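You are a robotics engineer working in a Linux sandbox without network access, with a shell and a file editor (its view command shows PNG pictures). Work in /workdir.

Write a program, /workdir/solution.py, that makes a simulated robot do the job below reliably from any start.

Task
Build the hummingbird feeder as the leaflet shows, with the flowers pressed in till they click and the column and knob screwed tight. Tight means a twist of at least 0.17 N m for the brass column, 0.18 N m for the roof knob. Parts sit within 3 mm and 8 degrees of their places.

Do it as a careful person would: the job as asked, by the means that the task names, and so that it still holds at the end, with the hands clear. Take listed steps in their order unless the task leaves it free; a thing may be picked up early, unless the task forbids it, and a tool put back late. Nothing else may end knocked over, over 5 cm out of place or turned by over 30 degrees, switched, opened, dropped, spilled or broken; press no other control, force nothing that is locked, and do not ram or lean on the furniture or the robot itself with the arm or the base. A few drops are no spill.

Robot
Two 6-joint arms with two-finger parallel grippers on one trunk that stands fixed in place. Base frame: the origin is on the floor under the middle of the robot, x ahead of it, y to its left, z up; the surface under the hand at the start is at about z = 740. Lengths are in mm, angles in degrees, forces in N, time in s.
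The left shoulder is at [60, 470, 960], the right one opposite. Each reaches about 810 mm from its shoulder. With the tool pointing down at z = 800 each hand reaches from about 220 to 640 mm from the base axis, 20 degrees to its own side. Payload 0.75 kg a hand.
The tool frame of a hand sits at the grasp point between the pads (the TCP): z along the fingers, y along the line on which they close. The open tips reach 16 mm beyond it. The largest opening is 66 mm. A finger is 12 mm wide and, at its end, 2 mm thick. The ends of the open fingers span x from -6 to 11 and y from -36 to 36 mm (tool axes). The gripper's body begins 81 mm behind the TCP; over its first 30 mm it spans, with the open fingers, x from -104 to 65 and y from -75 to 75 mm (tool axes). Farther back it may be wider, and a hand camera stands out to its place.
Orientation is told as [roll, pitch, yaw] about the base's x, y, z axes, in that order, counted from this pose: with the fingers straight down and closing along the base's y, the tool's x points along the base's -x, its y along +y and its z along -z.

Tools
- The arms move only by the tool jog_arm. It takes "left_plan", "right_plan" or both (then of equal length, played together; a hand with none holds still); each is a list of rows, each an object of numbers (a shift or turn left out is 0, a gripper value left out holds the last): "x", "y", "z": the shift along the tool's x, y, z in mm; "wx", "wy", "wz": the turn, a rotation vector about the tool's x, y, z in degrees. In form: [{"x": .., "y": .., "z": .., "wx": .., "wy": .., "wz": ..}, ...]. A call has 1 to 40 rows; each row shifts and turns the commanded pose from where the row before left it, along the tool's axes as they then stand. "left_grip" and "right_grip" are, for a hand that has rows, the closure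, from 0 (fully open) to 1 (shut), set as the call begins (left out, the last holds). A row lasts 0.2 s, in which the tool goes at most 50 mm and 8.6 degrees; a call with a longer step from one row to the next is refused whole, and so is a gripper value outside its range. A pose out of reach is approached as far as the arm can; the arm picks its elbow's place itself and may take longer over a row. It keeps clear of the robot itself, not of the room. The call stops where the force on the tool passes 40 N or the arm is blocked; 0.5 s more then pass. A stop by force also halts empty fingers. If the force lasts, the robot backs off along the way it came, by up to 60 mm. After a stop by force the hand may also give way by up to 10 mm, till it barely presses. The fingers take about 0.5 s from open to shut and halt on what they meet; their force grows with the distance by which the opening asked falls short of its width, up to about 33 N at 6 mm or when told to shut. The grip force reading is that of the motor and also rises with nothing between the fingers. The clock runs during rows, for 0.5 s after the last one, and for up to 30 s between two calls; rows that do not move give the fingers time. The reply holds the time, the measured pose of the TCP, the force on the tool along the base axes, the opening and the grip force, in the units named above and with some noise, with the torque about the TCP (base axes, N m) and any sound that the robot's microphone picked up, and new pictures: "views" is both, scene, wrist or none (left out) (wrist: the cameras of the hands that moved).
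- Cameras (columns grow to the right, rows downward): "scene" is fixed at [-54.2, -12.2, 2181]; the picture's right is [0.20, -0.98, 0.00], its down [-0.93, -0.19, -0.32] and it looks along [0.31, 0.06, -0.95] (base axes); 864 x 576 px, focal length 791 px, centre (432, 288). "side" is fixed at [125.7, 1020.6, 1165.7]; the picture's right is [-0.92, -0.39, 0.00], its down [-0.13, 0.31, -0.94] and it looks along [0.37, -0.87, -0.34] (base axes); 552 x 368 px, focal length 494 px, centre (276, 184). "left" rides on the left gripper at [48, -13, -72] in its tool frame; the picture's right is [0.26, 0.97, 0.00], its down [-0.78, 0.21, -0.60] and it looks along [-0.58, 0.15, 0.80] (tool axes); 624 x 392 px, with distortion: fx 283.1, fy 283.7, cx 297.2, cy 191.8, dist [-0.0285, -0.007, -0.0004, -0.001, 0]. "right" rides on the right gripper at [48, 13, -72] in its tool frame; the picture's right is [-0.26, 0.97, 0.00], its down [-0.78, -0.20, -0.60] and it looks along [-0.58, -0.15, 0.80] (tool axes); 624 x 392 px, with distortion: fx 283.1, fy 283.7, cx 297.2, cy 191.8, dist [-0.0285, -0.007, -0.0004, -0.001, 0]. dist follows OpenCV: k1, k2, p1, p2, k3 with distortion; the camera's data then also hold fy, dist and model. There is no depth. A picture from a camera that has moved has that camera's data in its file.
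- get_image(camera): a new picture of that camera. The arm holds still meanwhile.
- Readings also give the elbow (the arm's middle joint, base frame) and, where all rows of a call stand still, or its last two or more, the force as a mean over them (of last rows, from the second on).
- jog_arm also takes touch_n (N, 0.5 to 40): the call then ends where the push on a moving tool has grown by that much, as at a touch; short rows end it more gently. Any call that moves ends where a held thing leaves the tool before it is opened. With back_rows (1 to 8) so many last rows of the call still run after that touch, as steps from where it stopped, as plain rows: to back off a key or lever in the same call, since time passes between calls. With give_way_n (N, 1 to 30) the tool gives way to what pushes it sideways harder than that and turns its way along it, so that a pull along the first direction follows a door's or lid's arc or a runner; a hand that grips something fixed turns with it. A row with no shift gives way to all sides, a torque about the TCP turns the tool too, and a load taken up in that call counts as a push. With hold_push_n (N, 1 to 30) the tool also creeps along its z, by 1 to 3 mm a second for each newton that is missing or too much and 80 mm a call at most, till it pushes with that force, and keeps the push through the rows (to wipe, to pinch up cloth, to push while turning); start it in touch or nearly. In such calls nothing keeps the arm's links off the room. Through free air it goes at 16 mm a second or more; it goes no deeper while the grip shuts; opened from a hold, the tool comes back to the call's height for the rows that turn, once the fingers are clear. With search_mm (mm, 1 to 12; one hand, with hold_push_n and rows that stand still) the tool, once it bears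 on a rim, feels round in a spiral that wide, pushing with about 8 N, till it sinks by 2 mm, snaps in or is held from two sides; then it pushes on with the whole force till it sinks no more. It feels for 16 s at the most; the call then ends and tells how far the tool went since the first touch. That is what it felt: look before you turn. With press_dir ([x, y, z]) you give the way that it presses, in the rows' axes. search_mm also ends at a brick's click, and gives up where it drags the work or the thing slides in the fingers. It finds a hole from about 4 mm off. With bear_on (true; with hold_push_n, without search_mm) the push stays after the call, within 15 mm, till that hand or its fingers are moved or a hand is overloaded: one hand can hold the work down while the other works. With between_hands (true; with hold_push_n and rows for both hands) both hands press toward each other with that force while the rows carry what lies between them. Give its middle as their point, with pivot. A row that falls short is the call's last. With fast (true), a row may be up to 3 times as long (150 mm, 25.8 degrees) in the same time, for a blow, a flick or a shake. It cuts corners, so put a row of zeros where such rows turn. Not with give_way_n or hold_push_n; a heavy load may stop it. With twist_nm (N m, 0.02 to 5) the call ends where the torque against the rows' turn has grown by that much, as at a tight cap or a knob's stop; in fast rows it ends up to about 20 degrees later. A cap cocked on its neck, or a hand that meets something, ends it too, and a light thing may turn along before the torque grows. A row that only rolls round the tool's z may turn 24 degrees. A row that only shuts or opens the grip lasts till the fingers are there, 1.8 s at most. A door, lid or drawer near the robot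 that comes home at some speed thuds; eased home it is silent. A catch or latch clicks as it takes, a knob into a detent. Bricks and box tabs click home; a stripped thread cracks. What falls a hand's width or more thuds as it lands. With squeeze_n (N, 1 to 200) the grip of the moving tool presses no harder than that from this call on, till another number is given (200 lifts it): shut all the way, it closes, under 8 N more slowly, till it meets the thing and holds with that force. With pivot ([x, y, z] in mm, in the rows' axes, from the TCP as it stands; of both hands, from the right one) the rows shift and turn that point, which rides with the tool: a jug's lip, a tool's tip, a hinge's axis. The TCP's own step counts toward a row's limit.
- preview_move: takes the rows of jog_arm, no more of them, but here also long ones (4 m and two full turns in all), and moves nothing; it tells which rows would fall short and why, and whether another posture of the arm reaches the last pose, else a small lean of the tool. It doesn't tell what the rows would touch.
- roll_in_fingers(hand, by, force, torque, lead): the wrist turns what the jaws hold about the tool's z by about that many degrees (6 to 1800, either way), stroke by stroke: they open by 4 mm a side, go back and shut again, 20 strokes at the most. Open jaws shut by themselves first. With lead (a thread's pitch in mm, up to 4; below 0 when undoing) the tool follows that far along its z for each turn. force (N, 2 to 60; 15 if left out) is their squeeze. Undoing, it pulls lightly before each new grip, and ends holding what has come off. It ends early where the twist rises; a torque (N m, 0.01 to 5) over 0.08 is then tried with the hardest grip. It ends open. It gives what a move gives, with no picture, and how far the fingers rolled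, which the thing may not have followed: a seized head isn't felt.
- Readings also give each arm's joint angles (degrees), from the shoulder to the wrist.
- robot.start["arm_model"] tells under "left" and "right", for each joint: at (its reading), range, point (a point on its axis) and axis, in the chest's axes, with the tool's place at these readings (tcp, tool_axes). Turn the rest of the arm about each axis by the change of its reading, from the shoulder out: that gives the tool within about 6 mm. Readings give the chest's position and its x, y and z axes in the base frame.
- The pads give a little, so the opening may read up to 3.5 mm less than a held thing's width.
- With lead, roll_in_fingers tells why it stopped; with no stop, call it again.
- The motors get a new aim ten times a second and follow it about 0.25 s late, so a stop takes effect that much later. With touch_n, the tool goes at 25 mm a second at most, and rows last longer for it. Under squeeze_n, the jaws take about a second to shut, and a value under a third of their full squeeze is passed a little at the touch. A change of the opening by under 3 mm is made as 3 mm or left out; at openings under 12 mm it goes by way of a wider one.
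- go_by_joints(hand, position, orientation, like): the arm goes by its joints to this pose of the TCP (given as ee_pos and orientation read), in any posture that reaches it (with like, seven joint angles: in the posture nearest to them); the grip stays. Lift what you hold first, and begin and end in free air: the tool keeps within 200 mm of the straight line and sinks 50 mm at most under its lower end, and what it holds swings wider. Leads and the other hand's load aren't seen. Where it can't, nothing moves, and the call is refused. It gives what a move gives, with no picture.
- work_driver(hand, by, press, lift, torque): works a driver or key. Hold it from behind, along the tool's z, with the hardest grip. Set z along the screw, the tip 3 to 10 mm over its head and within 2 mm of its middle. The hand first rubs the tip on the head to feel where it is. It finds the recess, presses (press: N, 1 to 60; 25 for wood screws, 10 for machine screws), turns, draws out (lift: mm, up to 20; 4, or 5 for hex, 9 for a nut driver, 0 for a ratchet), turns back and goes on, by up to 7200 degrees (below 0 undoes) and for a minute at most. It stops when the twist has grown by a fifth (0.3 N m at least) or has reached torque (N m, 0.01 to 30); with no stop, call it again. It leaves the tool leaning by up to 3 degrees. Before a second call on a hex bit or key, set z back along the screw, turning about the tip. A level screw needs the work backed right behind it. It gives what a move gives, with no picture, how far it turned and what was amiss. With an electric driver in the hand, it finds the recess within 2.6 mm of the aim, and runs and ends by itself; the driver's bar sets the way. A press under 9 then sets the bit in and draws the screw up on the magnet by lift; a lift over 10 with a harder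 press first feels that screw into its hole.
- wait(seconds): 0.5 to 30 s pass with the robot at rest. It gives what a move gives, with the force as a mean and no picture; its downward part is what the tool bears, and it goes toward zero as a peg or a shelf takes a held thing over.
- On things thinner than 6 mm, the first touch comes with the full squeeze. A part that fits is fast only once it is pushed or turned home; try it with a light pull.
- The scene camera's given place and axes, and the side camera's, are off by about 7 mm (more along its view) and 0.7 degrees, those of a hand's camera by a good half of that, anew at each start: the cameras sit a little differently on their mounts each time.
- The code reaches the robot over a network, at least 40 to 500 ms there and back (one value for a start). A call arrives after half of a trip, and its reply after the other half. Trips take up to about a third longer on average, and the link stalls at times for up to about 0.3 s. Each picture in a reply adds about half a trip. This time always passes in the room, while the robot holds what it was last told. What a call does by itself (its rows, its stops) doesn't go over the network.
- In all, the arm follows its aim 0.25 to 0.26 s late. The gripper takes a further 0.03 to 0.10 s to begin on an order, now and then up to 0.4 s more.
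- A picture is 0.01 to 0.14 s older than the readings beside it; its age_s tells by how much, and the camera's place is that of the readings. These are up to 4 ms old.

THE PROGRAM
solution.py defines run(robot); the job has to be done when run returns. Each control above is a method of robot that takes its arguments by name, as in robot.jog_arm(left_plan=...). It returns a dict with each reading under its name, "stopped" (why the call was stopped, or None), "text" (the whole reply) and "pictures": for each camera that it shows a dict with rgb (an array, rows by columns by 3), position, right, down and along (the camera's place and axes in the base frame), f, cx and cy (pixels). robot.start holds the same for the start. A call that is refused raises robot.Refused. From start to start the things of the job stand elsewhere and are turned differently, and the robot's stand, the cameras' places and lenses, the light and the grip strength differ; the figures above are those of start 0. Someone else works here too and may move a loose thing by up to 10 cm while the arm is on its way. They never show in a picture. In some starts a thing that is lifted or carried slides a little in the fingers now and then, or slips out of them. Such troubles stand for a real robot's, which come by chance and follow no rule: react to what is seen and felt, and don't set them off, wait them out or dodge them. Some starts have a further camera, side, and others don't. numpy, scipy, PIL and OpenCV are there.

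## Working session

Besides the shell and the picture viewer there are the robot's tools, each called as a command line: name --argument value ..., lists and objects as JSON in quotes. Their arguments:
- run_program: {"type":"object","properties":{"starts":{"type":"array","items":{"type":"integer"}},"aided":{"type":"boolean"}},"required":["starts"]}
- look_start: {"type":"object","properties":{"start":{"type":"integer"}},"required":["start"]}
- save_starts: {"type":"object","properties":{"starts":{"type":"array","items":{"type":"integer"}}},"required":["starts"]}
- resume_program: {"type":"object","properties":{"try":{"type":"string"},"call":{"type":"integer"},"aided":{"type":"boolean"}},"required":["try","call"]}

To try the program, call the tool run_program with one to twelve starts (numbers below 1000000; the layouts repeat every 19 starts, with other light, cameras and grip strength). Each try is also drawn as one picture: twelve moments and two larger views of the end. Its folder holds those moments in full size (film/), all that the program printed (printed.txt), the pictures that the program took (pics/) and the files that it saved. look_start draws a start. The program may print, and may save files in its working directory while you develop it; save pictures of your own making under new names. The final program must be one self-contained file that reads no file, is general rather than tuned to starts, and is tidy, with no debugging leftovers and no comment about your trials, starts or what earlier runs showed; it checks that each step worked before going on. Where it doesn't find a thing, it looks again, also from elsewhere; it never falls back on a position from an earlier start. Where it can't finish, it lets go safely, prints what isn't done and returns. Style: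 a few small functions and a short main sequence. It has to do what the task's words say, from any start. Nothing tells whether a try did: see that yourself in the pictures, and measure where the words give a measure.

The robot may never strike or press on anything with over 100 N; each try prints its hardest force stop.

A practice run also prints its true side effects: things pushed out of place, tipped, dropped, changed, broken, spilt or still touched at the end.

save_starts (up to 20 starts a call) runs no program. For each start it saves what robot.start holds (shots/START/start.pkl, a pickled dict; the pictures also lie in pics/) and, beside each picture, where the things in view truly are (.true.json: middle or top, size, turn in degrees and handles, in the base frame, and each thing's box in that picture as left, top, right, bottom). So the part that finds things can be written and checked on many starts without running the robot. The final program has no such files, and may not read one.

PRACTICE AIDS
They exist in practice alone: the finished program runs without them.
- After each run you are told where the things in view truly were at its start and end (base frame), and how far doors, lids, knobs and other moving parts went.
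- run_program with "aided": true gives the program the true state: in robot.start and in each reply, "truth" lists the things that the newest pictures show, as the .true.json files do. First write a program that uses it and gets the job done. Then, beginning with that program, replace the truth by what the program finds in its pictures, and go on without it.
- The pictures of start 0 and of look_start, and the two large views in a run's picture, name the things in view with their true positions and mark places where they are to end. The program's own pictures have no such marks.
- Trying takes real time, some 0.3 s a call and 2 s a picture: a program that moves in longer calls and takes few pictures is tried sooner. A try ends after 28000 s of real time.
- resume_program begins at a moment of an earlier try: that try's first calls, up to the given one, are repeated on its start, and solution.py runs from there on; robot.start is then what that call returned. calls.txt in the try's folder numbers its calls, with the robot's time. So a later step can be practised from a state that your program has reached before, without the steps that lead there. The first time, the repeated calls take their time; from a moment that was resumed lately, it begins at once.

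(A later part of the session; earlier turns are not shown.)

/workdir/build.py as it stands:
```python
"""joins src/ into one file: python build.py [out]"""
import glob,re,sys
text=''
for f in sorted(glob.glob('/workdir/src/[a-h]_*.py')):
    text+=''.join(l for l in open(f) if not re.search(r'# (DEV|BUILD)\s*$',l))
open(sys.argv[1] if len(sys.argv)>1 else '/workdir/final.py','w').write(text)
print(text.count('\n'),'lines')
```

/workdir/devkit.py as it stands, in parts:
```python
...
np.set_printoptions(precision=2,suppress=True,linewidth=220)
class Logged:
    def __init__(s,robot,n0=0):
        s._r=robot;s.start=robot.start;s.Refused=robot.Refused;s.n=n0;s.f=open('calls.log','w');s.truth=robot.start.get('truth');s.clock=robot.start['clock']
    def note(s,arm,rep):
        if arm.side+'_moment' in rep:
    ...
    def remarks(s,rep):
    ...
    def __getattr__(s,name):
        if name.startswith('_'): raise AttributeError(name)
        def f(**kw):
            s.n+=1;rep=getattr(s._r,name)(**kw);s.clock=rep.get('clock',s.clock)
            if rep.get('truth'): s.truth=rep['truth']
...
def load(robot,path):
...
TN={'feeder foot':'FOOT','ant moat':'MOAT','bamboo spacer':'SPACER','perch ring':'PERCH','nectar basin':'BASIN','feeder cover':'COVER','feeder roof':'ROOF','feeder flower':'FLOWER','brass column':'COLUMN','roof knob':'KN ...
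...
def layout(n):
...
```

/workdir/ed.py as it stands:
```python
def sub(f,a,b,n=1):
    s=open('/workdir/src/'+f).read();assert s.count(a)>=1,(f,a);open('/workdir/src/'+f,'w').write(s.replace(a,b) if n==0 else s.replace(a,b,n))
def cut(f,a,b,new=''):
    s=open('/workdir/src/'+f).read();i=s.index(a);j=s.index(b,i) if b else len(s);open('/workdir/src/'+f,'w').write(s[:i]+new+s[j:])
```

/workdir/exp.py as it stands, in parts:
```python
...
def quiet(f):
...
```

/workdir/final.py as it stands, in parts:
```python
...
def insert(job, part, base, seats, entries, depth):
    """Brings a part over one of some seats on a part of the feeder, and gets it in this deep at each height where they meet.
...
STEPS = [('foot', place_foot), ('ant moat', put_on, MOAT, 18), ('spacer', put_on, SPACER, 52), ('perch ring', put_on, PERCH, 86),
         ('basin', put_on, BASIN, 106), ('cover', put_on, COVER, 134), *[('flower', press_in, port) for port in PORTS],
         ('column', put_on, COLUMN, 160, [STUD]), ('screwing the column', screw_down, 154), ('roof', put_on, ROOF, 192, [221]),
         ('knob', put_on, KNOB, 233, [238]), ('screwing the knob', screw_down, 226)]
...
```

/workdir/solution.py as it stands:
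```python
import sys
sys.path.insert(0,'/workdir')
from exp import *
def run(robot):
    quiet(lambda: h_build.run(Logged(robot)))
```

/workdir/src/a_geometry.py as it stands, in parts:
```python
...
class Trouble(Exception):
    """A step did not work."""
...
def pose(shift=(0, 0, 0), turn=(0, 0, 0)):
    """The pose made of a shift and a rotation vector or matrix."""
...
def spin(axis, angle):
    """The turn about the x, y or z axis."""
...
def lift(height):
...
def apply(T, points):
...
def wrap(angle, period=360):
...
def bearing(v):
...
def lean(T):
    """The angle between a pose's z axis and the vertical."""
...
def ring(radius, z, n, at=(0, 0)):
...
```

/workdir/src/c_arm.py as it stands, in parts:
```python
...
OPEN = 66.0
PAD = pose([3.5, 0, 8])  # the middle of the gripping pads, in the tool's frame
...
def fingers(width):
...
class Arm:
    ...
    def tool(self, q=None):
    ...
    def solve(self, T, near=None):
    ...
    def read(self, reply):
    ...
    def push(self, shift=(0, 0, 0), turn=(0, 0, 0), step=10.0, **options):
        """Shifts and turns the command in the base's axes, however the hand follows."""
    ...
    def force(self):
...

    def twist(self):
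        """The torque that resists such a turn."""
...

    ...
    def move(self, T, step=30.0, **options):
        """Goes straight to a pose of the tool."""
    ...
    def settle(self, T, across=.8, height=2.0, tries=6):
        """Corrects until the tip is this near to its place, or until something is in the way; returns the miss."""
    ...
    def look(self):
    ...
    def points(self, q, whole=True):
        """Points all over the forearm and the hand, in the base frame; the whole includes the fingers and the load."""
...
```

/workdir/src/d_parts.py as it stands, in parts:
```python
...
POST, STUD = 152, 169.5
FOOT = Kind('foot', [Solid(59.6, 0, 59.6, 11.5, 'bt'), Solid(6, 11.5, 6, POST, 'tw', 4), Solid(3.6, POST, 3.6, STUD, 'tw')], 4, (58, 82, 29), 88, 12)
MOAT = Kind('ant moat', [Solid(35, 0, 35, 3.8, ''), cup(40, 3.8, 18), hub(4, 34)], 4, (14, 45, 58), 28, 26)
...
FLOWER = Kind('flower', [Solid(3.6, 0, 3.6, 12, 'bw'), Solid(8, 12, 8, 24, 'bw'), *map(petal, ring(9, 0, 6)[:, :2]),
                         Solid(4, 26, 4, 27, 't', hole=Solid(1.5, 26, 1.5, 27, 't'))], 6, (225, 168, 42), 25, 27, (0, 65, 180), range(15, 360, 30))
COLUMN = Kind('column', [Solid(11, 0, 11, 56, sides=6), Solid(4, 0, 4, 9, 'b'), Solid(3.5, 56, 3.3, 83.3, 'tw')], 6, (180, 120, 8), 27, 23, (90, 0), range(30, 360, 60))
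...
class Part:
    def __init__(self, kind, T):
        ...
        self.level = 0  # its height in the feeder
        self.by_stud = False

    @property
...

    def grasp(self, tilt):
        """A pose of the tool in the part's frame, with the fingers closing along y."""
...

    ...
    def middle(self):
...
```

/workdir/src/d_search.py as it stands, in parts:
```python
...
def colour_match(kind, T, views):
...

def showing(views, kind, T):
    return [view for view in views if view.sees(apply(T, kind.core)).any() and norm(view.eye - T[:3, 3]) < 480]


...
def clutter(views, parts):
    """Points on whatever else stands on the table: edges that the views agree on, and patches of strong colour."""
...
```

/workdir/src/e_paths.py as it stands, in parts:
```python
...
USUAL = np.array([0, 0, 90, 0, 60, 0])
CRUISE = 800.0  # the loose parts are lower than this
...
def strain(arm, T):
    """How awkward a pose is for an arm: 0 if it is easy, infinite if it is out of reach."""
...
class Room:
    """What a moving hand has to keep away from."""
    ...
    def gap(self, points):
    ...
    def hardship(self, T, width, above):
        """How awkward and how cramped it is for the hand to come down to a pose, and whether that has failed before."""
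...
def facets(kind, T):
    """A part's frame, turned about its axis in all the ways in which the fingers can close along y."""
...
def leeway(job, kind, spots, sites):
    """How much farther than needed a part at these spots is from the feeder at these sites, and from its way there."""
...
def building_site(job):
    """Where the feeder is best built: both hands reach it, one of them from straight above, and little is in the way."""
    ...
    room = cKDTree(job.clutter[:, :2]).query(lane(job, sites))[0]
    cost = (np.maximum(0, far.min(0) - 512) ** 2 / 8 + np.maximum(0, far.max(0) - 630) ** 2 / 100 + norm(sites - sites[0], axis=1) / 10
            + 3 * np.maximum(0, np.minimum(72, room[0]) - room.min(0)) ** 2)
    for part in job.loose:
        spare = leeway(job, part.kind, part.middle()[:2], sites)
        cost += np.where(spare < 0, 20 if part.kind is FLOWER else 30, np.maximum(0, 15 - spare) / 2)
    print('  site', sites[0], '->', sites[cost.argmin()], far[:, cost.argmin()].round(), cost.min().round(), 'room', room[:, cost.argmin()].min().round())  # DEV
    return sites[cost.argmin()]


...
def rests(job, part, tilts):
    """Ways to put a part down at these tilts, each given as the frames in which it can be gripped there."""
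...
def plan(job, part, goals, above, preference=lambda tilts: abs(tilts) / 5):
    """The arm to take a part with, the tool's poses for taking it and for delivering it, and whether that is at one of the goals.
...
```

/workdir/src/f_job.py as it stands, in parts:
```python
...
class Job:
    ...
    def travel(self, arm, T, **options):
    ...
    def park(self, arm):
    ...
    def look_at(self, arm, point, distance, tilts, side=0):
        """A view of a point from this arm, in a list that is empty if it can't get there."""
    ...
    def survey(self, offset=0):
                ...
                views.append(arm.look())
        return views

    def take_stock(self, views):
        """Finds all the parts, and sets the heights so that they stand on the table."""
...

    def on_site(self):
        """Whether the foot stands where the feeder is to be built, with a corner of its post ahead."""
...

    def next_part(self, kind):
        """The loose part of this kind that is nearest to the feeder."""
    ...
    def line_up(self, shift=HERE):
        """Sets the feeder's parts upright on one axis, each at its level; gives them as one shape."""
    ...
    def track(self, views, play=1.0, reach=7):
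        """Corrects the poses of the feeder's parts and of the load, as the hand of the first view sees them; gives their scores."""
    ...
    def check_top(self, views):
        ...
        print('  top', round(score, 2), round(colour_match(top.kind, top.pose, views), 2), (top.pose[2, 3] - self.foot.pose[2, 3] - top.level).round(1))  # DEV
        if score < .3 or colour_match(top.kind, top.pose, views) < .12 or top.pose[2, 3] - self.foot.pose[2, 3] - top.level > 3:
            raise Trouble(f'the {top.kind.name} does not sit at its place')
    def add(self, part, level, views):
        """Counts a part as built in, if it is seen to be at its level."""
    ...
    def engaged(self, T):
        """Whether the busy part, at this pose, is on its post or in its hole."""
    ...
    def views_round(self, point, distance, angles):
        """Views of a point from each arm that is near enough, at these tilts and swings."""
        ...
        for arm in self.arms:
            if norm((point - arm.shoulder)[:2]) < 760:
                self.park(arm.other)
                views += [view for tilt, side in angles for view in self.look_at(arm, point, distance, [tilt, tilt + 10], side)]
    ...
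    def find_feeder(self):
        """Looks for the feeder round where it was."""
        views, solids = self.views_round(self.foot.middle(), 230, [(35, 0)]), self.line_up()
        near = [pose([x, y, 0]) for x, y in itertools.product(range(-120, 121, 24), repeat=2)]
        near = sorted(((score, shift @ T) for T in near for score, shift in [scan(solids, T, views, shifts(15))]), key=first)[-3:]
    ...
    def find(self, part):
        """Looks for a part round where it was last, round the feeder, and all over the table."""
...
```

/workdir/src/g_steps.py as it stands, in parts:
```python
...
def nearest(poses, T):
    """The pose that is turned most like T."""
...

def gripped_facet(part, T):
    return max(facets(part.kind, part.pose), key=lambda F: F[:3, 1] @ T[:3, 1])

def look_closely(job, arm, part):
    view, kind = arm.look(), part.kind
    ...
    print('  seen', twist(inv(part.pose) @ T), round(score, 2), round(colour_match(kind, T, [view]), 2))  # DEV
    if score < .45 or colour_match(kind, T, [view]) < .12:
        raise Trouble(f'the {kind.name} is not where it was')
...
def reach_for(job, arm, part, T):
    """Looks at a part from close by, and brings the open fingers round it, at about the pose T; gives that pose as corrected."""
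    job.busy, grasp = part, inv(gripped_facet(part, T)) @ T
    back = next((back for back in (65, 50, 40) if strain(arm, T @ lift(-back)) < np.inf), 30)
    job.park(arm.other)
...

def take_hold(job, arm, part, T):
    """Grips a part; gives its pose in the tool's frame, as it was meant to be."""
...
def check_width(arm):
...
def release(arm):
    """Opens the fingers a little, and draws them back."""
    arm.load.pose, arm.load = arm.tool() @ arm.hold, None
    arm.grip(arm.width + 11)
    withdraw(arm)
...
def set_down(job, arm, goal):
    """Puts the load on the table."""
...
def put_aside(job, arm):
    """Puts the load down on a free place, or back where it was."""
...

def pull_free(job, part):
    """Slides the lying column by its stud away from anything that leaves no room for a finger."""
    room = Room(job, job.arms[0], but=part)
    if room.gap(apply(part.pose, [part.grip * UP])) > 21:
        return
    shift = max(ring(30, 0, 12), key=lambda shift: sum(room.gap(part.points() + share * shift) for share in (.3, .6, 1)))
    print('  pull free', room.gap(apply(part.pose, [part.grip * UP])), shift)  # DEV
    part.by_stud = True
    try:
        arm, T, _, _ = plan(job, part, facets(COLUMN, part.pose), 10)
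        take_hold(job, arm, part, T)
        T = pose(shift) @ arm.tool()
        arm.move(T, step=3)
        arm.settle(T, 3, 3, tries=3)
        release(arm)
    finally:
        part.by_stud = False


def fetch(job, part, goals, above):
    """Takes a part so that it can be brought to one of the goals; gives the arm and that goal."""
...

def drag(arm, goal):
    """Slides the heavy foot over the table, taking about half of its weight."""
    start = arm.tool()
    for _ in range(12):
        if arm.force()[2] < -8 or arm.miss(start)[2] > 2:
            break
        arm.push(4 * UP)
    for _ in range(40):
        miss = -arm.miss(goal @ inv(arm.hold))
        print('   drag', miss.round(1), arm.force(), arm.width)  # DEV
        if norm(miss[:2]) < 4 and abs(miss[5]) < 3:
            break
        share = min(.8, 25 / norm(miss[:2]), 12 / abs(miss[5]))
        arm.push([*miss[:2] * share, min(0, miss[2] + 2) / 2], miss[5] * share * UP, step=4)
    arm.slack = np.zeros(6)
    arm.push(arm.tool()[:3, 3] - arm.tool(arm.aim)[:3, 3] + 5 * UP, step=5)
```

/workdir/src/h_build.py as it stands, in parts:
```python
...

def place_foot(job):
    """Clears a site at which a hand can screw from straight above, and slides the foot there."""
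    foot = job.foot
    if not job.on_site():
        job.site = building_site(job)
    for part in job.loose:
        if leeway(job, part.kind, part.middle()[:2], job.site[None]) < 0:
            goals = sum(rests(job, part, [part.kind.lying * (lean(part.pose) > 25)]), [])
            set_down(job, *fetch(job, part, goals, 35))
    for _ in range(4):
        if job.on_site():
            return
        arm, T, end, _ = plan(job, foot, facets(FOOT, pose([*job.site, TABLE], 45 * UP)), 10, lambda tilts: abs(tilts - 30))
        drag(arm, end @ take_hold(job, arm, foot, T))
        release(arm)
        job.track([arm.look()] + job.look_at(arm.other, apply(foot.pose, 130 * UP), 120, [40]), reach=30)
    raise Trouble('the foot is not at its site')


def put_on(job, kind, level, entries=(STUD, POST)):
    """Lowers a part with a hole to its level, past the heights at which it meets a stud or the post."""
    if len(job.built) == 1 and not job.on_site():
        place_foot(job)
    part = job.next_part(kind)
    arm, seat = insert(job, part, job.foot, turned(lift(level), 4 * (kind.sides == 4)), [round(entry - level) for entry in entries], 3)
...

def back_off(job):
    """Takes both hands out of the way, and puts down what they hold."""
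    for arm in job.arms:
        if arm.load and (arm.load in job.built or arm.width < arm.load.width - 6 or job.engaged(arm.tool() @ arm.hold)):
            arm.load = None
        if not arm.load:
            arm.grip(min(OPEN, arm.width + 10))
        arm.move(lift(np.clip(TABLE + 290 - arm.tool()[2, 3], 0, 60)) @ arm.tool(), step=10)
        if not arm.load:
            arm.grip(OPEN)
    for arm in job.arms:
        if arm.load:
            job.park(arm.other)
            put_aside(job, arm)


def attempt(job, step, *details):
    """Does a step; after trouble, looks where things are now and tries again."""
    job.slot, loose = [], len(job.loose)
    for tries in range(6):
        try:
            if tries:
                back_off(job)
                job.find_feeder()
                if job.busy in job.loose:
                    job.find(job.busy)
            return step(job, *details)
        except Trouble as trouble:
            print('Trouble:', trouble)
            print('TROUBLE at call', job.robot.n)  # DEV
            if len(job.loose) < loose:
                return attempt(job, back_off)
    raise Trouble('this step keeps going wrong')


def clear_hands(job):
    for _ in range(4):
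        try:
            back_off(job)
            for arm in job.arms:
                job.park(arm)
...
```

```bash
cd /workdir && python - <<'E'
from ed import *
sub('d_parts.py',"4, (58, 82, 29), 88, 12)","4, (58, 82, 29), 102, 12)")
cut('d_parts.py',"        self.by_stud = False\n","    def grasp(self, tilt):",'''        self.handle = None  # the height and width of a place to grip other than the usual one

    @contextlib.contextmanager
    def held_at(self, *handle):
        self.handle = handle
        try:
            yield
        finally:
            self.handle = None

    @property
    def upturned(self):
        return self.kind is FLOWER and lean(self.pose) > 160

    @property
    def grip(self):
        return self.handle[0] if self.handle else 11 if self.upturned else self.kind.grip

    @property
    def width(self):
        return self.handle[1] if self.handle else 15 if self.upturned else self.kind.width

''')
# --- colour check that glare does not upset
sub('d_search.py','''def showing(views, kind, T):''','''def convincing(score, least, kind, T, views):
    """Whether a fit is good, or else fair and of the right colour."""
    return score > .62 or score > least and colour_match(kind, T, views) > .12


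def showing(views, kind, T):''')
sub('g_steps.py',"    if score < .45 or colour_match(kind, T, [view]) < .12:","    if not convincing(score, .45, kind, T, [view]):")
sub('f_job.py',"        if score < .3 or colour_match(top.kind, top.pose, views) < .12 or top.pose","        if not convincing(score, .3, top.kind, top.pose, views) or top.pose")
# --- approach
cut('g_steps.py',"def gripped_facet(part, T):","def look_closely")
cut('g_steps.py',"    job.busy, grasp = part, inv(gripped_facet(part, T)) @ T\n","def take_hold",'''    job.busy, facet = part, max(facets(part.kind, part.pose), key=lambda F: F[:3, 1] @ T[:3, 1])
    back = next((back for back in (65, 50, 40) if strain(arm, T @ lift(-back)) < np.inf), 30)
    job.park(arm.other)
    job.travel(arm, T @ lift(-back), opening=OPEN)
    look_closely(job, arm, part)
    T = nearest(facets(part.kind, part.pose), facet) @ inv(facet) @ T
    roomy = part.kind.small and not part.handle and Room(job, arm, but=part).gap(apply(T, fingers(part.width + 20))) > 8
    job.failed.append(T)
    arm.move(T @ lift(-25), opening=part.width + (20 if roomy else 9))
    arm.settle(T @ lift(-25), 1.2, 4)
    for back, across, height in ((14, 1.5, 4), (0, .8, 1.5)):
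        arm.move(T @ lift(-back), step=6)
        if norm(arm.settle(T @ lift(-back), across, height)) > 6:
            raise Trouble(f'something keeps the fingers from the {part.kind.name}')
    return T


''')
E
cat > t32.py <<'E'
# finger room for the lying column in all surveyed layouts
from devkit import *
from h_build import *
import io,contextlib
seen=set()
for f in sorted(glob.glob('runs/04[1-4]_start*/state_survey.pkl'))[::-1]+sorted(glob.glob('/tmp/s*/state_survey.pkl')):
    n=int(f.split('/')[-2].split('start')[-1].lstrip('s'))%19
    if n in seen: continue
    try: job=load(None,f)
    except Exception as e: print(f,e);continue
    if not job.loose: continue
    seen.add(n)
    part=[p for p in job.loose if p.kind is COLUMN][0]
    job.loose=[p for p in job.loose if p.kind.name in('column','knob','roof')];job.failed=[];job.floor=CRUISE
    room=Room(job,job.arms[0],but=part)
    if lean(part.pose)<45: print(n,'upright');continue
    sp=[max(room.gap(apply(F@part.grasp(t),fingers(32))) for F in facets(COLUMN,part.pose)) for t in (60,90,120)]
    here=min(Room(job,a,but=part).hardship(F@part.grasp(t),32,40) for a in job.arms for F in facets(COLUMN,part.pose) for t in range(30,151,15))
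    print(n,part.middle().round(),'edge',round(job.edge),'gap',round(room.gap(apply(part.pose,[part.grip*UP]))),'fingers',np.round(sp),'here',round(here))
E
python t32.py
```

```text
9 [ 335. -509.  750.] edge 272 gap 26 fingers [13. 13. 11.] here 1Traceback (most recent call last):
  File "/workdir/t32.py", line 19, in <module>
    print(n,part.middle().round(),'edge',round(job.edge),'gap',round(room.gap(apply(part.pose,[part.grip*UP]))),'fingers',np.round(sp),'here',round(here))
                                                                                                                                              ~~~~~^^^^^^
OverflowError: cannot convert float infinity to integer
```

```bash
cd /workdir && sed -i "s/'here',round(here))/'here',np.round(here))/" t32.py && python t32.py | sort -n
```

```text
0 [ 346. -159.  751.] edge 307 gap 38 fingers [28. 29. 17.] here 7.0
1 [ 300. -251.  751.] edge 266 gap 34 fingers [25. 25. 21.] here 0.0
2 [ 357. -216.  752.] edge 314 gap 45 fingers [20. 35. 27.] here 0.0
3 [ 329. -278.  751.] edge 309 gap 47 fingers [23. 37. 27.] here 9.0
4 [ 323. -160.  753.] edge 303 gap 53 fingers [27. 35. 26.] here 8.0
5 [ 294. -314.  752.] edge 274 gap 29 fingers [9. 9. 7.] here 7.0
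6 [383. -87. 752.] edge 268 gap 15 fingers [1. 2. 1.] here 118.0
7 [ 310. -230.  755.] edge 269 gap 29 fingers [9. 7. 2.] here 38.0
8 [ 350. -308.  750.] edge 317 gap 35 fingers [20. 20. 15.] here inf
9 [ 335. -509.  750.] edge 272 gap 26 fingers [13. 13. 11.] here 1.0
10 [ 408. -405.  752.] edge 324 gap 31 fingers [ 7. 10. 11.] here 11.0
11 [ 413. -522.  751.] edge 275 gap 34 fingers [10. 14. 12.] here 0.0
12 [341. -10. 753.] edge 309 gap 34 fingers [22. 23. 19.] here 0.0
13 [328. -96. 753.] edge 258 gap 24 fingers [2. 3. 3.] here 124.0
14 [ 377. -439.  758.] edge 269 gap 29 fingers [15. 18. 16.] here 0.0
15 [ 367. -272.  752.] edge 317 gap 28 fingers [3. 5. 3.] here 60.0
16 [ 421. -212.  751.] edge 268 gap 38 fingers [10. 15. 16.] here 8.0
17 [ 444. -451.  761.] edge 292 gap 19 fingers [4. 6. 4.] here 54.0
18 [ 273. -233.  753.] edge 253 gap 20 fingers [2. 3. 2.] here 109.0
```

```bash
cd /workdir && grep -A4 "pull free" runs/044_start*/log.txt | cut -c1-170; python - <<'E'
from devkit import *
import json
for n in range(19):
    L=layout(n)
    xs=[t['centre'][0] for t in L if t['name'] in TN]
    print(n,min(xs),[ (t['name'],t.get('centre') or t.get('top'),t.get('size')) for t in L if 'centre' not in t or any(w in t['name'] for w in ('table','bench','rack','counter'))][:2])
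E
```

```text
runs/044_start18/log.txt:  pull free 20.168938273638805 [28.98  7.76  0.  ]
runs/044_start18/log.txt-  plan column right tilt 80 final [ 239. -209.  755.] cost 17 here 0
runs/044_start18/log.txt-  seen [ 0.11  0.46  0.37 -0.14  0.24 -0.39] 0.71 0.44
runs/044_start18/log.txt-  gripped 6.7 [-0.51 -1.61 -0.79]
runs/044_start18/log.txt-  plan column right tilt 55 final [349.  96. 907.] cost 15 here 0
--
runs/044_start6/log.txt:  pull free 14.94945852008772 [21.21 21.21  0.  ]
runs/044_start6/log.txt-  plan column right tilt 75 final [341. -84. 753.] cost 22 here 4
runs/044_start6/log.txt-  seen [-0.25 -0.28  1.22  0.2   0.09  0.38] 0.76 0.63
runs/044_start6/log.txt-  gripped 6.8 [-0.59  4.31  0.3 ]
runs/044_start6/log.txt-  plan column right tilt 70 final [335.  32. 907.] cost 104 here 83
0 327.0 []
1 284.0 []
2 339.0 []
3 332.0 []
4 326.0 []
5 290.0 []
6 294.0 []
7 293.0 []
8 336.0 []
9 288.0 []
10 340.0 []
11 296.0 []
12 336.0 []
13 278.0 []
14 296.0 []
15 340.0 []
16 293.0 []
17 309.0 []
18 276.0 []
```

```bash
cd /workdir && python - <<'E'
from ed import *
cut('g_steps.py',"def pull_free(job, part):","def fetch(",'''def pull_free(job, part):
    """Slides the lying column by its stud away from anything that leaves no room for a finger."""
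    room, failures = Room(job, job.arms[0], but=part), sum(norm(T[:3, 3] - part.middle()) < 35 for T in job.failed)
    if room.gap(apply(part.pose, [part.grip * UP])) > 25 + 4 * failures:
        return
    shifts = [shift for shift in ring(30, 0, 12) if shift[0] > min(0, job.edge + 15 - part.middle()[0])]
    shift = max(shifts, key=lambda shift: sum(room.gap(part.points() + share * shift) for share in (.3, .6, 1)))
    print('  pull free', room.gap(apply(part.pose, [part.grip * UP])), shift)  # DEV
    with part.held_at(73, 7):
        arm, T, _, _ = plan(job, part, facets(COLUMN, part.pose), 10)
        take_hold(job, arm, part, T)
        T = pose(shift) @ arm.tool()
        arm.move(T, step=3)
        arm.settle(T, 3, 3, tries=3)
        release(arm)


''')
cut('g_steps.py',"def drag(arm, goal):",None,'''def drag(arm, goal):
    """Slides what the hand grips over the table."""
    for _ in range(40):
        miss = -arm.miss(goal @ inv(arm.hold))
        print('   drag', miss.round(1), arm.force(), arm.width)  # DEV
        if norm(miss[:2]) < 4 and abs(miss[5]) < 3:
            break
        check_width(arm)
        share = min(.8, 25 / norm(miss[:2]), 12 / abs(miss[5]))
        arm.push([*miss[:2] * share, min(0, miss[2] + 2) / 2], miss[5] * share * UP, step=4)
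    arm.slack = np.zeros(6)
    arm.push(arm.tool()[:3, 3] - arm.tool(arm.aim)[:3, 3] + 5 * UP, step=5)


def slide_by_post(job):
    """Slides the foot, which is too heavy to carry, to its site, with a corner of the post ahead."""
    arm, T, end, _ = plan(job, job.foot, facets(FOOT, pose([*job.site, TABLE], 45 * UP)), 10, lambda tilts: abs(tilts - 30))
    goal = end @ take_hold(job, arm, job.foot, T)
    start = arm.tool()
    for _ in range(12):
        if arm.force()[2] < -8 or arm.miss(start)[2] > 2:
            break
        arm.push(4 * UP)
    drag(arm, goal)
    return arm


def wire_grasp(job, perch, shift):
    """The arm and the tool's pose for moving the feeder by its perch ring, as nearly in line with the shift as can be."""
    options = []
    for room in (Room(job, arm, but=perch) for arm in job.arms):
        for angle, tilt, roll in itertools.product((angle for angle in range(0, 360, 15) if angle % 90), (36, 42, 50), (-90, 90)):
            F = perch.pose @ spin('z', angle)
            T = F @ pose([-75.4, 0, 3]) @ spin('y', -tilt) @ DOWN @ spin('z', roll) @ inv(PAD)
            askew = wrap(bearing(F[:, 0]) - bearing(shift), 180) ** 2 / 10 + 20 * (F[:3, 0] @ shift > 0)
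            options.append((room.hardship(T, 15, 0) + strain(room.arm, T @ lift(-50)) + strain(room.arm, pose(shift) @ T) + askew, room.arm, T))
    cost, arm, T = min(options, key=first)
    print('  wire grasp', arm.side, round(cost), 'tilt', round(180 - lean(T)), 'heading', round(bearing(T[:, 2])), 'shift', shift, round(bearing(shift)), arm.solve(T, USUAL).round())  # DEV
    if cost > 400:
        raise Trouble('no way to grasp the perch ring')
    return arm, T


def slide_by_ring(job):
    """Slides the feeder some way toward its site, once the parts cover the post."""
    perch, shift = job.built[3], np.r_[job.site - job.foot.pose[:2, 3], 0]
    shift /= 1 + norm(shift) // 60
    arm, T = wire_grasp(job, perch, shift)
    with perch.held_at(3, 6):
        take_hold(job, arm, perch, T)
        drag(arm, pose(shift) @ perch.pose)
    return arm
''')

cut('h_build.py',"def place_foot(job):","def put_on(",'''def place_foot(job):
    """Clears a site at which a hand can screw from straight above, and slides the foot there with all that is on it."""
    job.site = building_site(job)
    for part in job.loose:
        if not job.covered() and leeway(job, part.kind, part.middle()[:2], job.site[None]) < 0:
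            goals = sum(rests(job, part, [part.kind.lying * (lean(part.pose) > 25)]), [])
            set_down(job, *fetch(job, part, goals, 35))
    for _ in range(5):
        if job.on_site():
            return
        arm = slide_by_ring(job) if job.covered() else slide_by_post(job)
        job.line_up(arm.tool() @ arm.hold @ inv(arm.load.pose))
        arm.load = None
        release(arm)
        job.track([arm.look()] + job.look_at(arm.other, apply(job.foot.pose, 130 * UP), 120, [40]), reach=30)
    raise Trouble('the foot is not at its site')


''')
sub('h_build.py',"""    if len(job.built) == 1 and not job.on_site():
        place_foot(job)
""","")
sub('g_steps.py',"""    arm.load.pose, arm.load = arm.tool() @ arm.hold, None
""","""    if arm.load:
        arm.load.pose, arm.load = arm.tool() @ arm.hold, None
""")
cut('f_job.py',"    def on_site(self):","    def next_part(",'''    def covered(self):
        """Whether the parts leave no place to grip the post."""
        return len(self.built) > 3

    def on_site(self):
        """Whether the foot stands where the feeder is to be built, and while it can be turned, with a corner of its post ahead."""
        return norm(self.foot.pose[:2, 3] - self.site) < 12 and (self.covered() or abs(wrap(bearing(self.foot.pose[:, 0]) - 45, 90)) < 20)

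    def badly_placed(self):
        """Whether the feeder has got too far from the shoulders, or too near to a loose part."""
        here = self.foot.pose[:2, 3]
        far = sorted(norm(here - arm.shoulder[:2]) for arm in self.arms)
        return far[0] > 536 or far[1] > 710 or any(leeway(self, part.kind, part.middle()[:2], here[None]) < -22 and not self.engaged(part.pose) for part in self.loose)

''')
sub('f_job.py',"""            if norm((point - arm.shoulder)[:2]) < 760:
""","""            if not arm.load and (arm.other.load or norm((point - arm.shoulder)[:2]) < 760):
""")
sub('f_job.py',"""        views, solids = self.views_round(self.foot.middle(), 230, [(35, 0)]), self.line_up()
""","""        views, solids = self.views_round(self.foot.middle(), 230, [(35, -25), (35, 25)]), self.line_up()
""")
sub('f_job.py',"""        return views

    def find_feeder""","""        if not views:
            raise Trouble('no hand gets a view')
        return views

    def find_feeder""")
sub('e_paths.py',"""        cost += np.where(spare < 0, 20 if part.kind is FLOWER else 30, np.maximum(0, 15 - spare) / 2)
""","""        cost += np.where(spare < 0, 20 - 3 * spare if job.covered() else 20 if part.kind is FLOWER else 30, np.maximum(0, 15 - spare) / 2)
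""")
cut('h_build.py',"def back_off(job):","def clear_hands(",'''def back_off(job):
    """Takes both hands out of the way, letting go of what is in the feeder."""
    for arm in job.arms:
        if arm.load and (arm.load in job.built or arm.width < arm.load.width - 6 or job.engaged(arm.tool() @ arm.hold)):
            arm.load = None
        if not arm.load and arm.tool()[2, 3] < TABLE + 270:
            (release if arm.squeezing() else withdraw)(arm)
        arm.move(lift(np.clip(TABLE + 290 - arm.tool()[2, 3], 0, 60)) @ arm.tool(), step=10, opening=None if arm.load else OPEN)


def empty_hands(job):
    for arm in job.arms:
        if arm.load:
            job.park(arm.other)
            put_aside(job, arm)


def attempt(job, step, *details):
    """Does a step; after trouble, looks where things are now and tries again."""
    job.slot, loose = [], len(job.loose)
    for tries in range(7):
        try:
            if tries:
                back_off(job)
                job.find_feeder()
                empty_hands(job)
                if job.busy in job.loose:
                    job.find(job.busy)
            if step is not place_foot and tries < 5 and job.badly_placed():
                place_foot(job)
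            return step(job, *details)
        except Trouble as trouble:
            print('Trouble:', trouble)
            print('TROUBLE at call', job.robot.n)  # DEV
            if len(job.loose) < loose:
                return attempt(job, back_off)
    raise Trouble('this step keeps going wrong')


''')
sub('h_build.py',"""            back_off(job)
            for arm in job.arms:
                job.park(arm)""","""            back_off(job)
            empty_hands(job)
            for arm in job.arms:
                job.park(arm)""")
sub('c_arm.py',"""    def twist(self):""","""    def squeezing(self):
        return self.reply[self.side + '_finger_force'] > 7

    def twist(self):""")
E
grep -n "finger_force" runs/044_start9/calls.log | head -1; grep -E "squeeze_n': 12" runs/044_start9/calls.log | head -3 | cut -c1-250; grep -A1 -E "squeeze_n': 12" runs/044_start9/calls.log | sed -n 2p | cut -c1-250
```

```text
624 1085.3 jog_arm {'right_plan': 1, 'squeeze_n': 12, 'right_grip': 1.0} | [382.2, -72.6, 932.7] [-1.0, -2.2, 165.2] [2.2, 4.2, 0.4] [0.07, -0.08, -0.01] 24.6 10.0 | None 
632 1097.5 jog_arm {'right_plan': 1, 'squeeze_n': 12, 'right_grip': 1.0} | [382.7, -72.6, 934.8] [-1.4, -1.9, 168.6] [-1.3, -0.8, 0.3] [-0.06, 0.06, 0.01] 24.6 10.1 | None 
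639 1108.4 jog_arm {'right_plan': 1, 'squeeze_n': 12, 'right_grip': 1.0} | [382.5, -73.1, 933.6] [0.5, -2.6, 125.4] [5.7, 7.6, 0.6] [-0.1, 0.1, 0.05] 24.6 10.0 | None 
625 1089.2 jog_arm {'right_plan': 16, 'twist_nm': 0.12} | [381.2, -72.5, 932.6] [1.1, 2.0, -14.3] [3.3, 5.3, 0.1] [-0.03, 0.11, 0.01] 24.6 9.9 | None 
```

```bash
cd /workdir && python - <<'E'
from ed import *
cut('f_job.py',"    def badly_placed(self):","    def next_part(",'''    def beside(self):
        """The loose parts other than those that rest on the feeder."""
        return [part for part in self.loose if norm((part.middle() - self.foot.middle())[:2]) > FOOT.radius + 2]

    def badly_placed(self):
        """Whether the feeder has got too far from the shoulders, or too near to a loose part."""
        here = self.foot.pose[:2, 3]
        near, far = sorted(norm(here - arm.shoulder[:2]) for arm in self.arms)
        cramped = any(leeway(self, part.kind, part.middle()[:2], here[None]) < -22 for part in self.beside())
        return cramped or near > (534 if self.covered() else 526) or far > 710

''')
sub('e_paths.py',"""    for part in job.loose:
        spare = leeway""","""    for part in job.beside():
        spare = leeway""")
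cut('h_build.py',"def place_foot(job):","def put_on(",'''def place_foot(job):
    """Clears a site at which a hand can screw from straight above, and slides the foot there with all that is on it."""
    job.site = building_site(job)
    for part in job.beside():
        if not job.covered() and leeway(job, part.kind, part.middle()[:2], job.site[None]) < 0:
            goals = sum(rests(job, part, [part.kind.lying * (lean(part.pose) > 25)]), [])
            set_down(job, *fetch(job, part, goals, 35))
    for _ in range(5):
        if job.on_site():
            return
        slide(job)
    raise Trouble('the foot is not at its site')


''')
s=open('src/g_steps.py').read()
s+='''

def slide(job):
    """Slides the feeder toward its site, and sees where it has got to."""
    arm = slide_by_ring(job) if job.covered() else slide_by_post(job)
    job.line_up(arm.tool() @ arm.hold @ inv(arm.load.pose))
    arm.load = None
    release(arm)
    job.track([arm.look()] + job.look_at(arm.other, apply(job.foot.pose, 130 * UP), 120, [40]), reach=30)
'''
open('src/g_steps.py','w').write(s)
E
cat > t33.py <<'E'
from devkit import *
from h_build import *
job=load(None,sys.argv[1])
print(job.foot.pose[:3,3],[(p.kind.name,p.middle().round()) for p in job.loose],job.edge,job.wall,job.badly_placed())
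building_site(job)
for a in range(0,360,30):
    try: wire_grasp(job,job.built[3],50*spin('z',a)[:3,0])
    except Trouble as t: print(t)
E
python t33.py runs/044_start12/state_10.pkl; python t33.py runs/044_start9/state_13.pkl; grep checkpoint runs/044_start9/log.txt | tr '\n' ' '
```

```text
[388.71  48.23 739.84] [('roof', array([ 532., -279.,  758.])), ('column', array([341., -10., 753.])), ('knob', array([ 363., -140.,  757.]))] 308.6609937691251 621.4873072341817 True
  site [388.71  48.23] -> [373.66  90.  ] [493. 642.] 102.0 room 81.0
  wire grasp right 121 tilt 36 heading -1 shift [50.  0.  0.] 0 [ 76.  48.  65. -39.  62.   0.]
  wire grasp left 49 tilt 42 heading -136 shift [43.3 25.   0. ] 30 [-29.  53.  57. -41.  83.  29.]
  wire grasp left 12 tilt 50 heading -121 shift [25.  43.3  0. ] 60 [-26.  45.  79. -54.  71.  33.]
  wire grasp left 17 tilt 50 heading -91 shift [ 0. 50.  0.] 90 [-29.  28. 113. -81.  42.  40.]
  wire grasp right 60 tilt 50 heading 104 shift [-25.   43.3   0. ] 120 [ 37.  42.  85.  65.  49. -24.]
  wire grasp left 84 tilt 36 heading -31 shift [-43.3  25.    0. ] 150 [-64.  20. 119.  62.  19.   4.]
  wire grasp right 101 tilt 36 heading -1 shift [-50.   0.   0.] 180 [ 76.  48.  65. -39.  62.   0.]
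  wire grasp left 53 tilt 50 heading -136 shift [-43.3 -25.    0. ] -150 [-27.  57.  54. -47.  88.  32.]
  wire grasp left 33 tilt 50 heading -121 shift [-25.  -43.3   0. ] -120 [-26.  45.  79. -54.  71.  33.]
  wire grasp right 19 tilt 50 heading 89 shift [ -0. -50.   0.] -90 [ 41.  35. 100.  81.  33. -28.]
  wire grasp right 40 tilt 50 heading 104 shift [ 25.  -43.3   0. ] -60 [ 37.  42.  85.  65.  49. -24.]
  wire grasp left 104 tilt 36 heading -31 shift [ 43.3 -25.    0. ] -30 [-64.  20. 119.  62.  19.   4.]
[387.62 -69.92 740.28] [('knob', array([ 294., -179.,  755.]))] 272.41262243728744 589.7764317925889 False
  site [387.62 -69.92] -> [382.41 -70.  ] [629. 514.] 3.0 room 124.0
  wire grasp left 186 tilt 42 heading -1 shift [50.  0.  0.] 0 [-77.  51.  62.  44.  65.  -5.]
  wire grasp left 105 tilt 49 heading -122 shift [43.3 25.   0. ] 30 [-36.  58.  52. -55.  74.  14.]
  wire grasp left 14 tilt 49 heading -122 shift [25.  43.3  0. ] 60 [-36.  58.  52. -55.  74.  14.]
  wire grasp left 17 tilt 49 heading -92 shift [ 0. 50.  0.] 90 [-41.  37.  94. -78.  38.  21.]
  wire grasp right 30 tilt 50 heading 117 shift [-25.   43.3   0. ] 120 [ 23.  40.  88.  57.  69. -33.]
  wire grasp right 86 tilt 36 heading -31 shift [-43.3  25.    0. ] 150 [ 72.  45.  70. -34.  77.  27.]
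  wire grasp left 166 tilt 42 heading -1 shift [-50.   0.   0.] 180 [-77.  51.  62.  44.  65.  -5.]
  wire grasp left 112 tilt 49 heading -122 shift [-43.3 -25.    0. ] -150 [-36.  58.  52. -55.  74.  14.]
  wire grasp left 38 tilt 49 heading -122 shift [-25.  -43.3   0. ] -120 [-36.  58.  52. -55.  74.  14.]
  wire grasp right 19 tilt 51 heading 88 shift [ -0. -50.   0.] -90 [ 26.  25. 119.  87.  42. -41.]
  wire grasp right 9 tilt 50 heading 117 shift [ 25.  -43.3   0. ] -60 [ 23.  40.  88.  57.  69. -33.]
  wire grasp right 106 tilt 36 heading -31 shift [ 43.3 -25.    0. ] -30 [ 72.  45.  70. -34.  77.  27.]
== checkpoint survey call 38 t 110 == checkpoint 1 call 127 t 261 == checkpoint 2 call 178 t 343 == checkpoint 3 call 220 t 408 == checkpoint 4 call 261 t 477 == checkpoint 5 call 358 t 612 == checkpoint 6 call 400 t 672 == checkpoint 7 call 450 t 758 == checkpoint 8 call 490 t 833 == checkpoint 9 call 536 t 911 == checkpoint 10 call 576 t 985 == checkpoint 11 call 613 t 1057 == checkpoint 12 call 705 t 1205 == checkpoint 13 call 761 t 1323 == checkpoint 14 call 794 t 1383 == checkpoint 15 call 901 t 1556 
```

```bash
cd /workdir && for s in 9 18 13; do ls -l --time-style=+%H:%M runs/044_start$s/state_*.pkl | sort -k6 | awk '{printf "%s ",$6}'; echo; done; ls -l --time-style=+%H:%M runs/044_start9/ | head -8; nproc; df -h /workdir | tail -1; du -sh runs
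```

```text
15:29 15:31 15:32 15:33 15:34 15:37 15:38 15:40 15:41 15:43 15:45 15:46 15:50 15:52 15:53 15:57 
15:29 15:31 15:31 15:32 15:33 15:34 15:35 15:37 15:41 15:43 15:47 15:49 15:53 15:54 15:56 16:01 
15:29 15:31 15:32 15:34 15:35 16:15 16:16 16:33 16:35 16:50 16:52 16:58 17:02 17:03 17:06 17:10 
total 238364
-rw-r--r-- 1 agent agent   122364 15:58 calls.log
-rw-r--r-- 1 agent agent    18615 00:00 calls.txt
drwxr-xr-x 2 agent agent     4096 15:58 film
-rw-r--r-- 1 agent agent  1563480 00:00 film.png
-rw-r--r-- 1 agent agent    17570 15:57 log.txt
drwxr-xr-x 2 agent agent    12288 15:57 pics
-rw-r--r-- 1 agent agent       59 15:58 printed.txt
2
/dev/vda        252G   15G   67G  18% /
11G	runs
```

```bash
cd /workdir && python - <<'E'
from ed import *
sub('e_paths.py',"""    cost = (np.maximum(0, far.min(0) - 512) ** 2 / 8 + np.maximum(0, far.max(0) - 630) ** 2 / 100 + norm(sites - sites[0], axis=1) / 10
            + 3 * np.maximum(0, np.minimum(72, room[0]) - room.min(0)) ** 2)""","""    cost = (np.maximum(0, far.min(0) - 512) ** 2 / 8 + np.maximum(0, far.max(0) - 630) ** 2 / 100
            + norm((sites - sites[0]) * [5 if job.covered() else 1, 1], axis=1) / 10 + 3 * np.maximum(0, np.minimum(72, room[0]) - room.min(0)) ** 2)""")
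s=open('devkit.py').read()
s=s.replace("            s.n+=1;rep=","            if s.n>CAP: raise RuntimeError('call cap')\n            s.n+=1;rep=").replace("class Logged:","CAP=1800\nclass Logged:")
open('devkit.py','w').write(s)
E
cat > dev2.py <<'E'
import sys
sys.path.insert(0,'/workdir')
from exp import *
def shove(job):
    """dev: emulate the mover by sliding the feeder off its site"""
    if getattr(job,'shoved',None)==len(job.built): return
    job.shoved=len(job.built);here=job.foot.pose[:2,3]
    best=None
    for d in ring(50,0,24)[:,:2]:
        s=here+d;sp=min([leeway(job,p.kind,p.middle()[:2],s[None])[0] for p in job.loose]+[0]);cl=cKDTree(job.clutter[:,:2]).query(s)[0]
        near=min(norm(s-a.shoulder[:2]) for a in job.arms)
        c=min(near,550)+min(0,sp+35)*3+min(0,cl-70)*5-abs(d[0])*.3+min(0,s[0]-job.edge-55)*5+min(0,job.wall-75-s[0])*5
        if best is None or c>best[0]: best=c,s
    job.site=best[1];print('SHOVE',here,'->',job.site,[(t['centre'],t['yaw'],t['tilt']) for t in job.robot.truth if 'foot' in t['name']])
    slide(job)
    print('SHOVED',job.foot.pose[:3,3],bearing(job.foot.pose[:,0]).round(),job.badly_placed(),[(t['centre'],t['yaw'],t['tilt']) for t in job.robot.truth if 'foot' in t['name']])
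def run(robot):
    k=int(abs(robot.start['pictures']['left']['rgb'].sum()))%3
    for at in ((13,4),(13,6),(14,3))[k]: h_build.STEPS.insert(at,('shove',shove))
    quiet(lambda: h_build.run(Logged(robot)))
E
cp dev2.py solution.py; python build.py; python -c "import final"
```

```text
1784 lines
```

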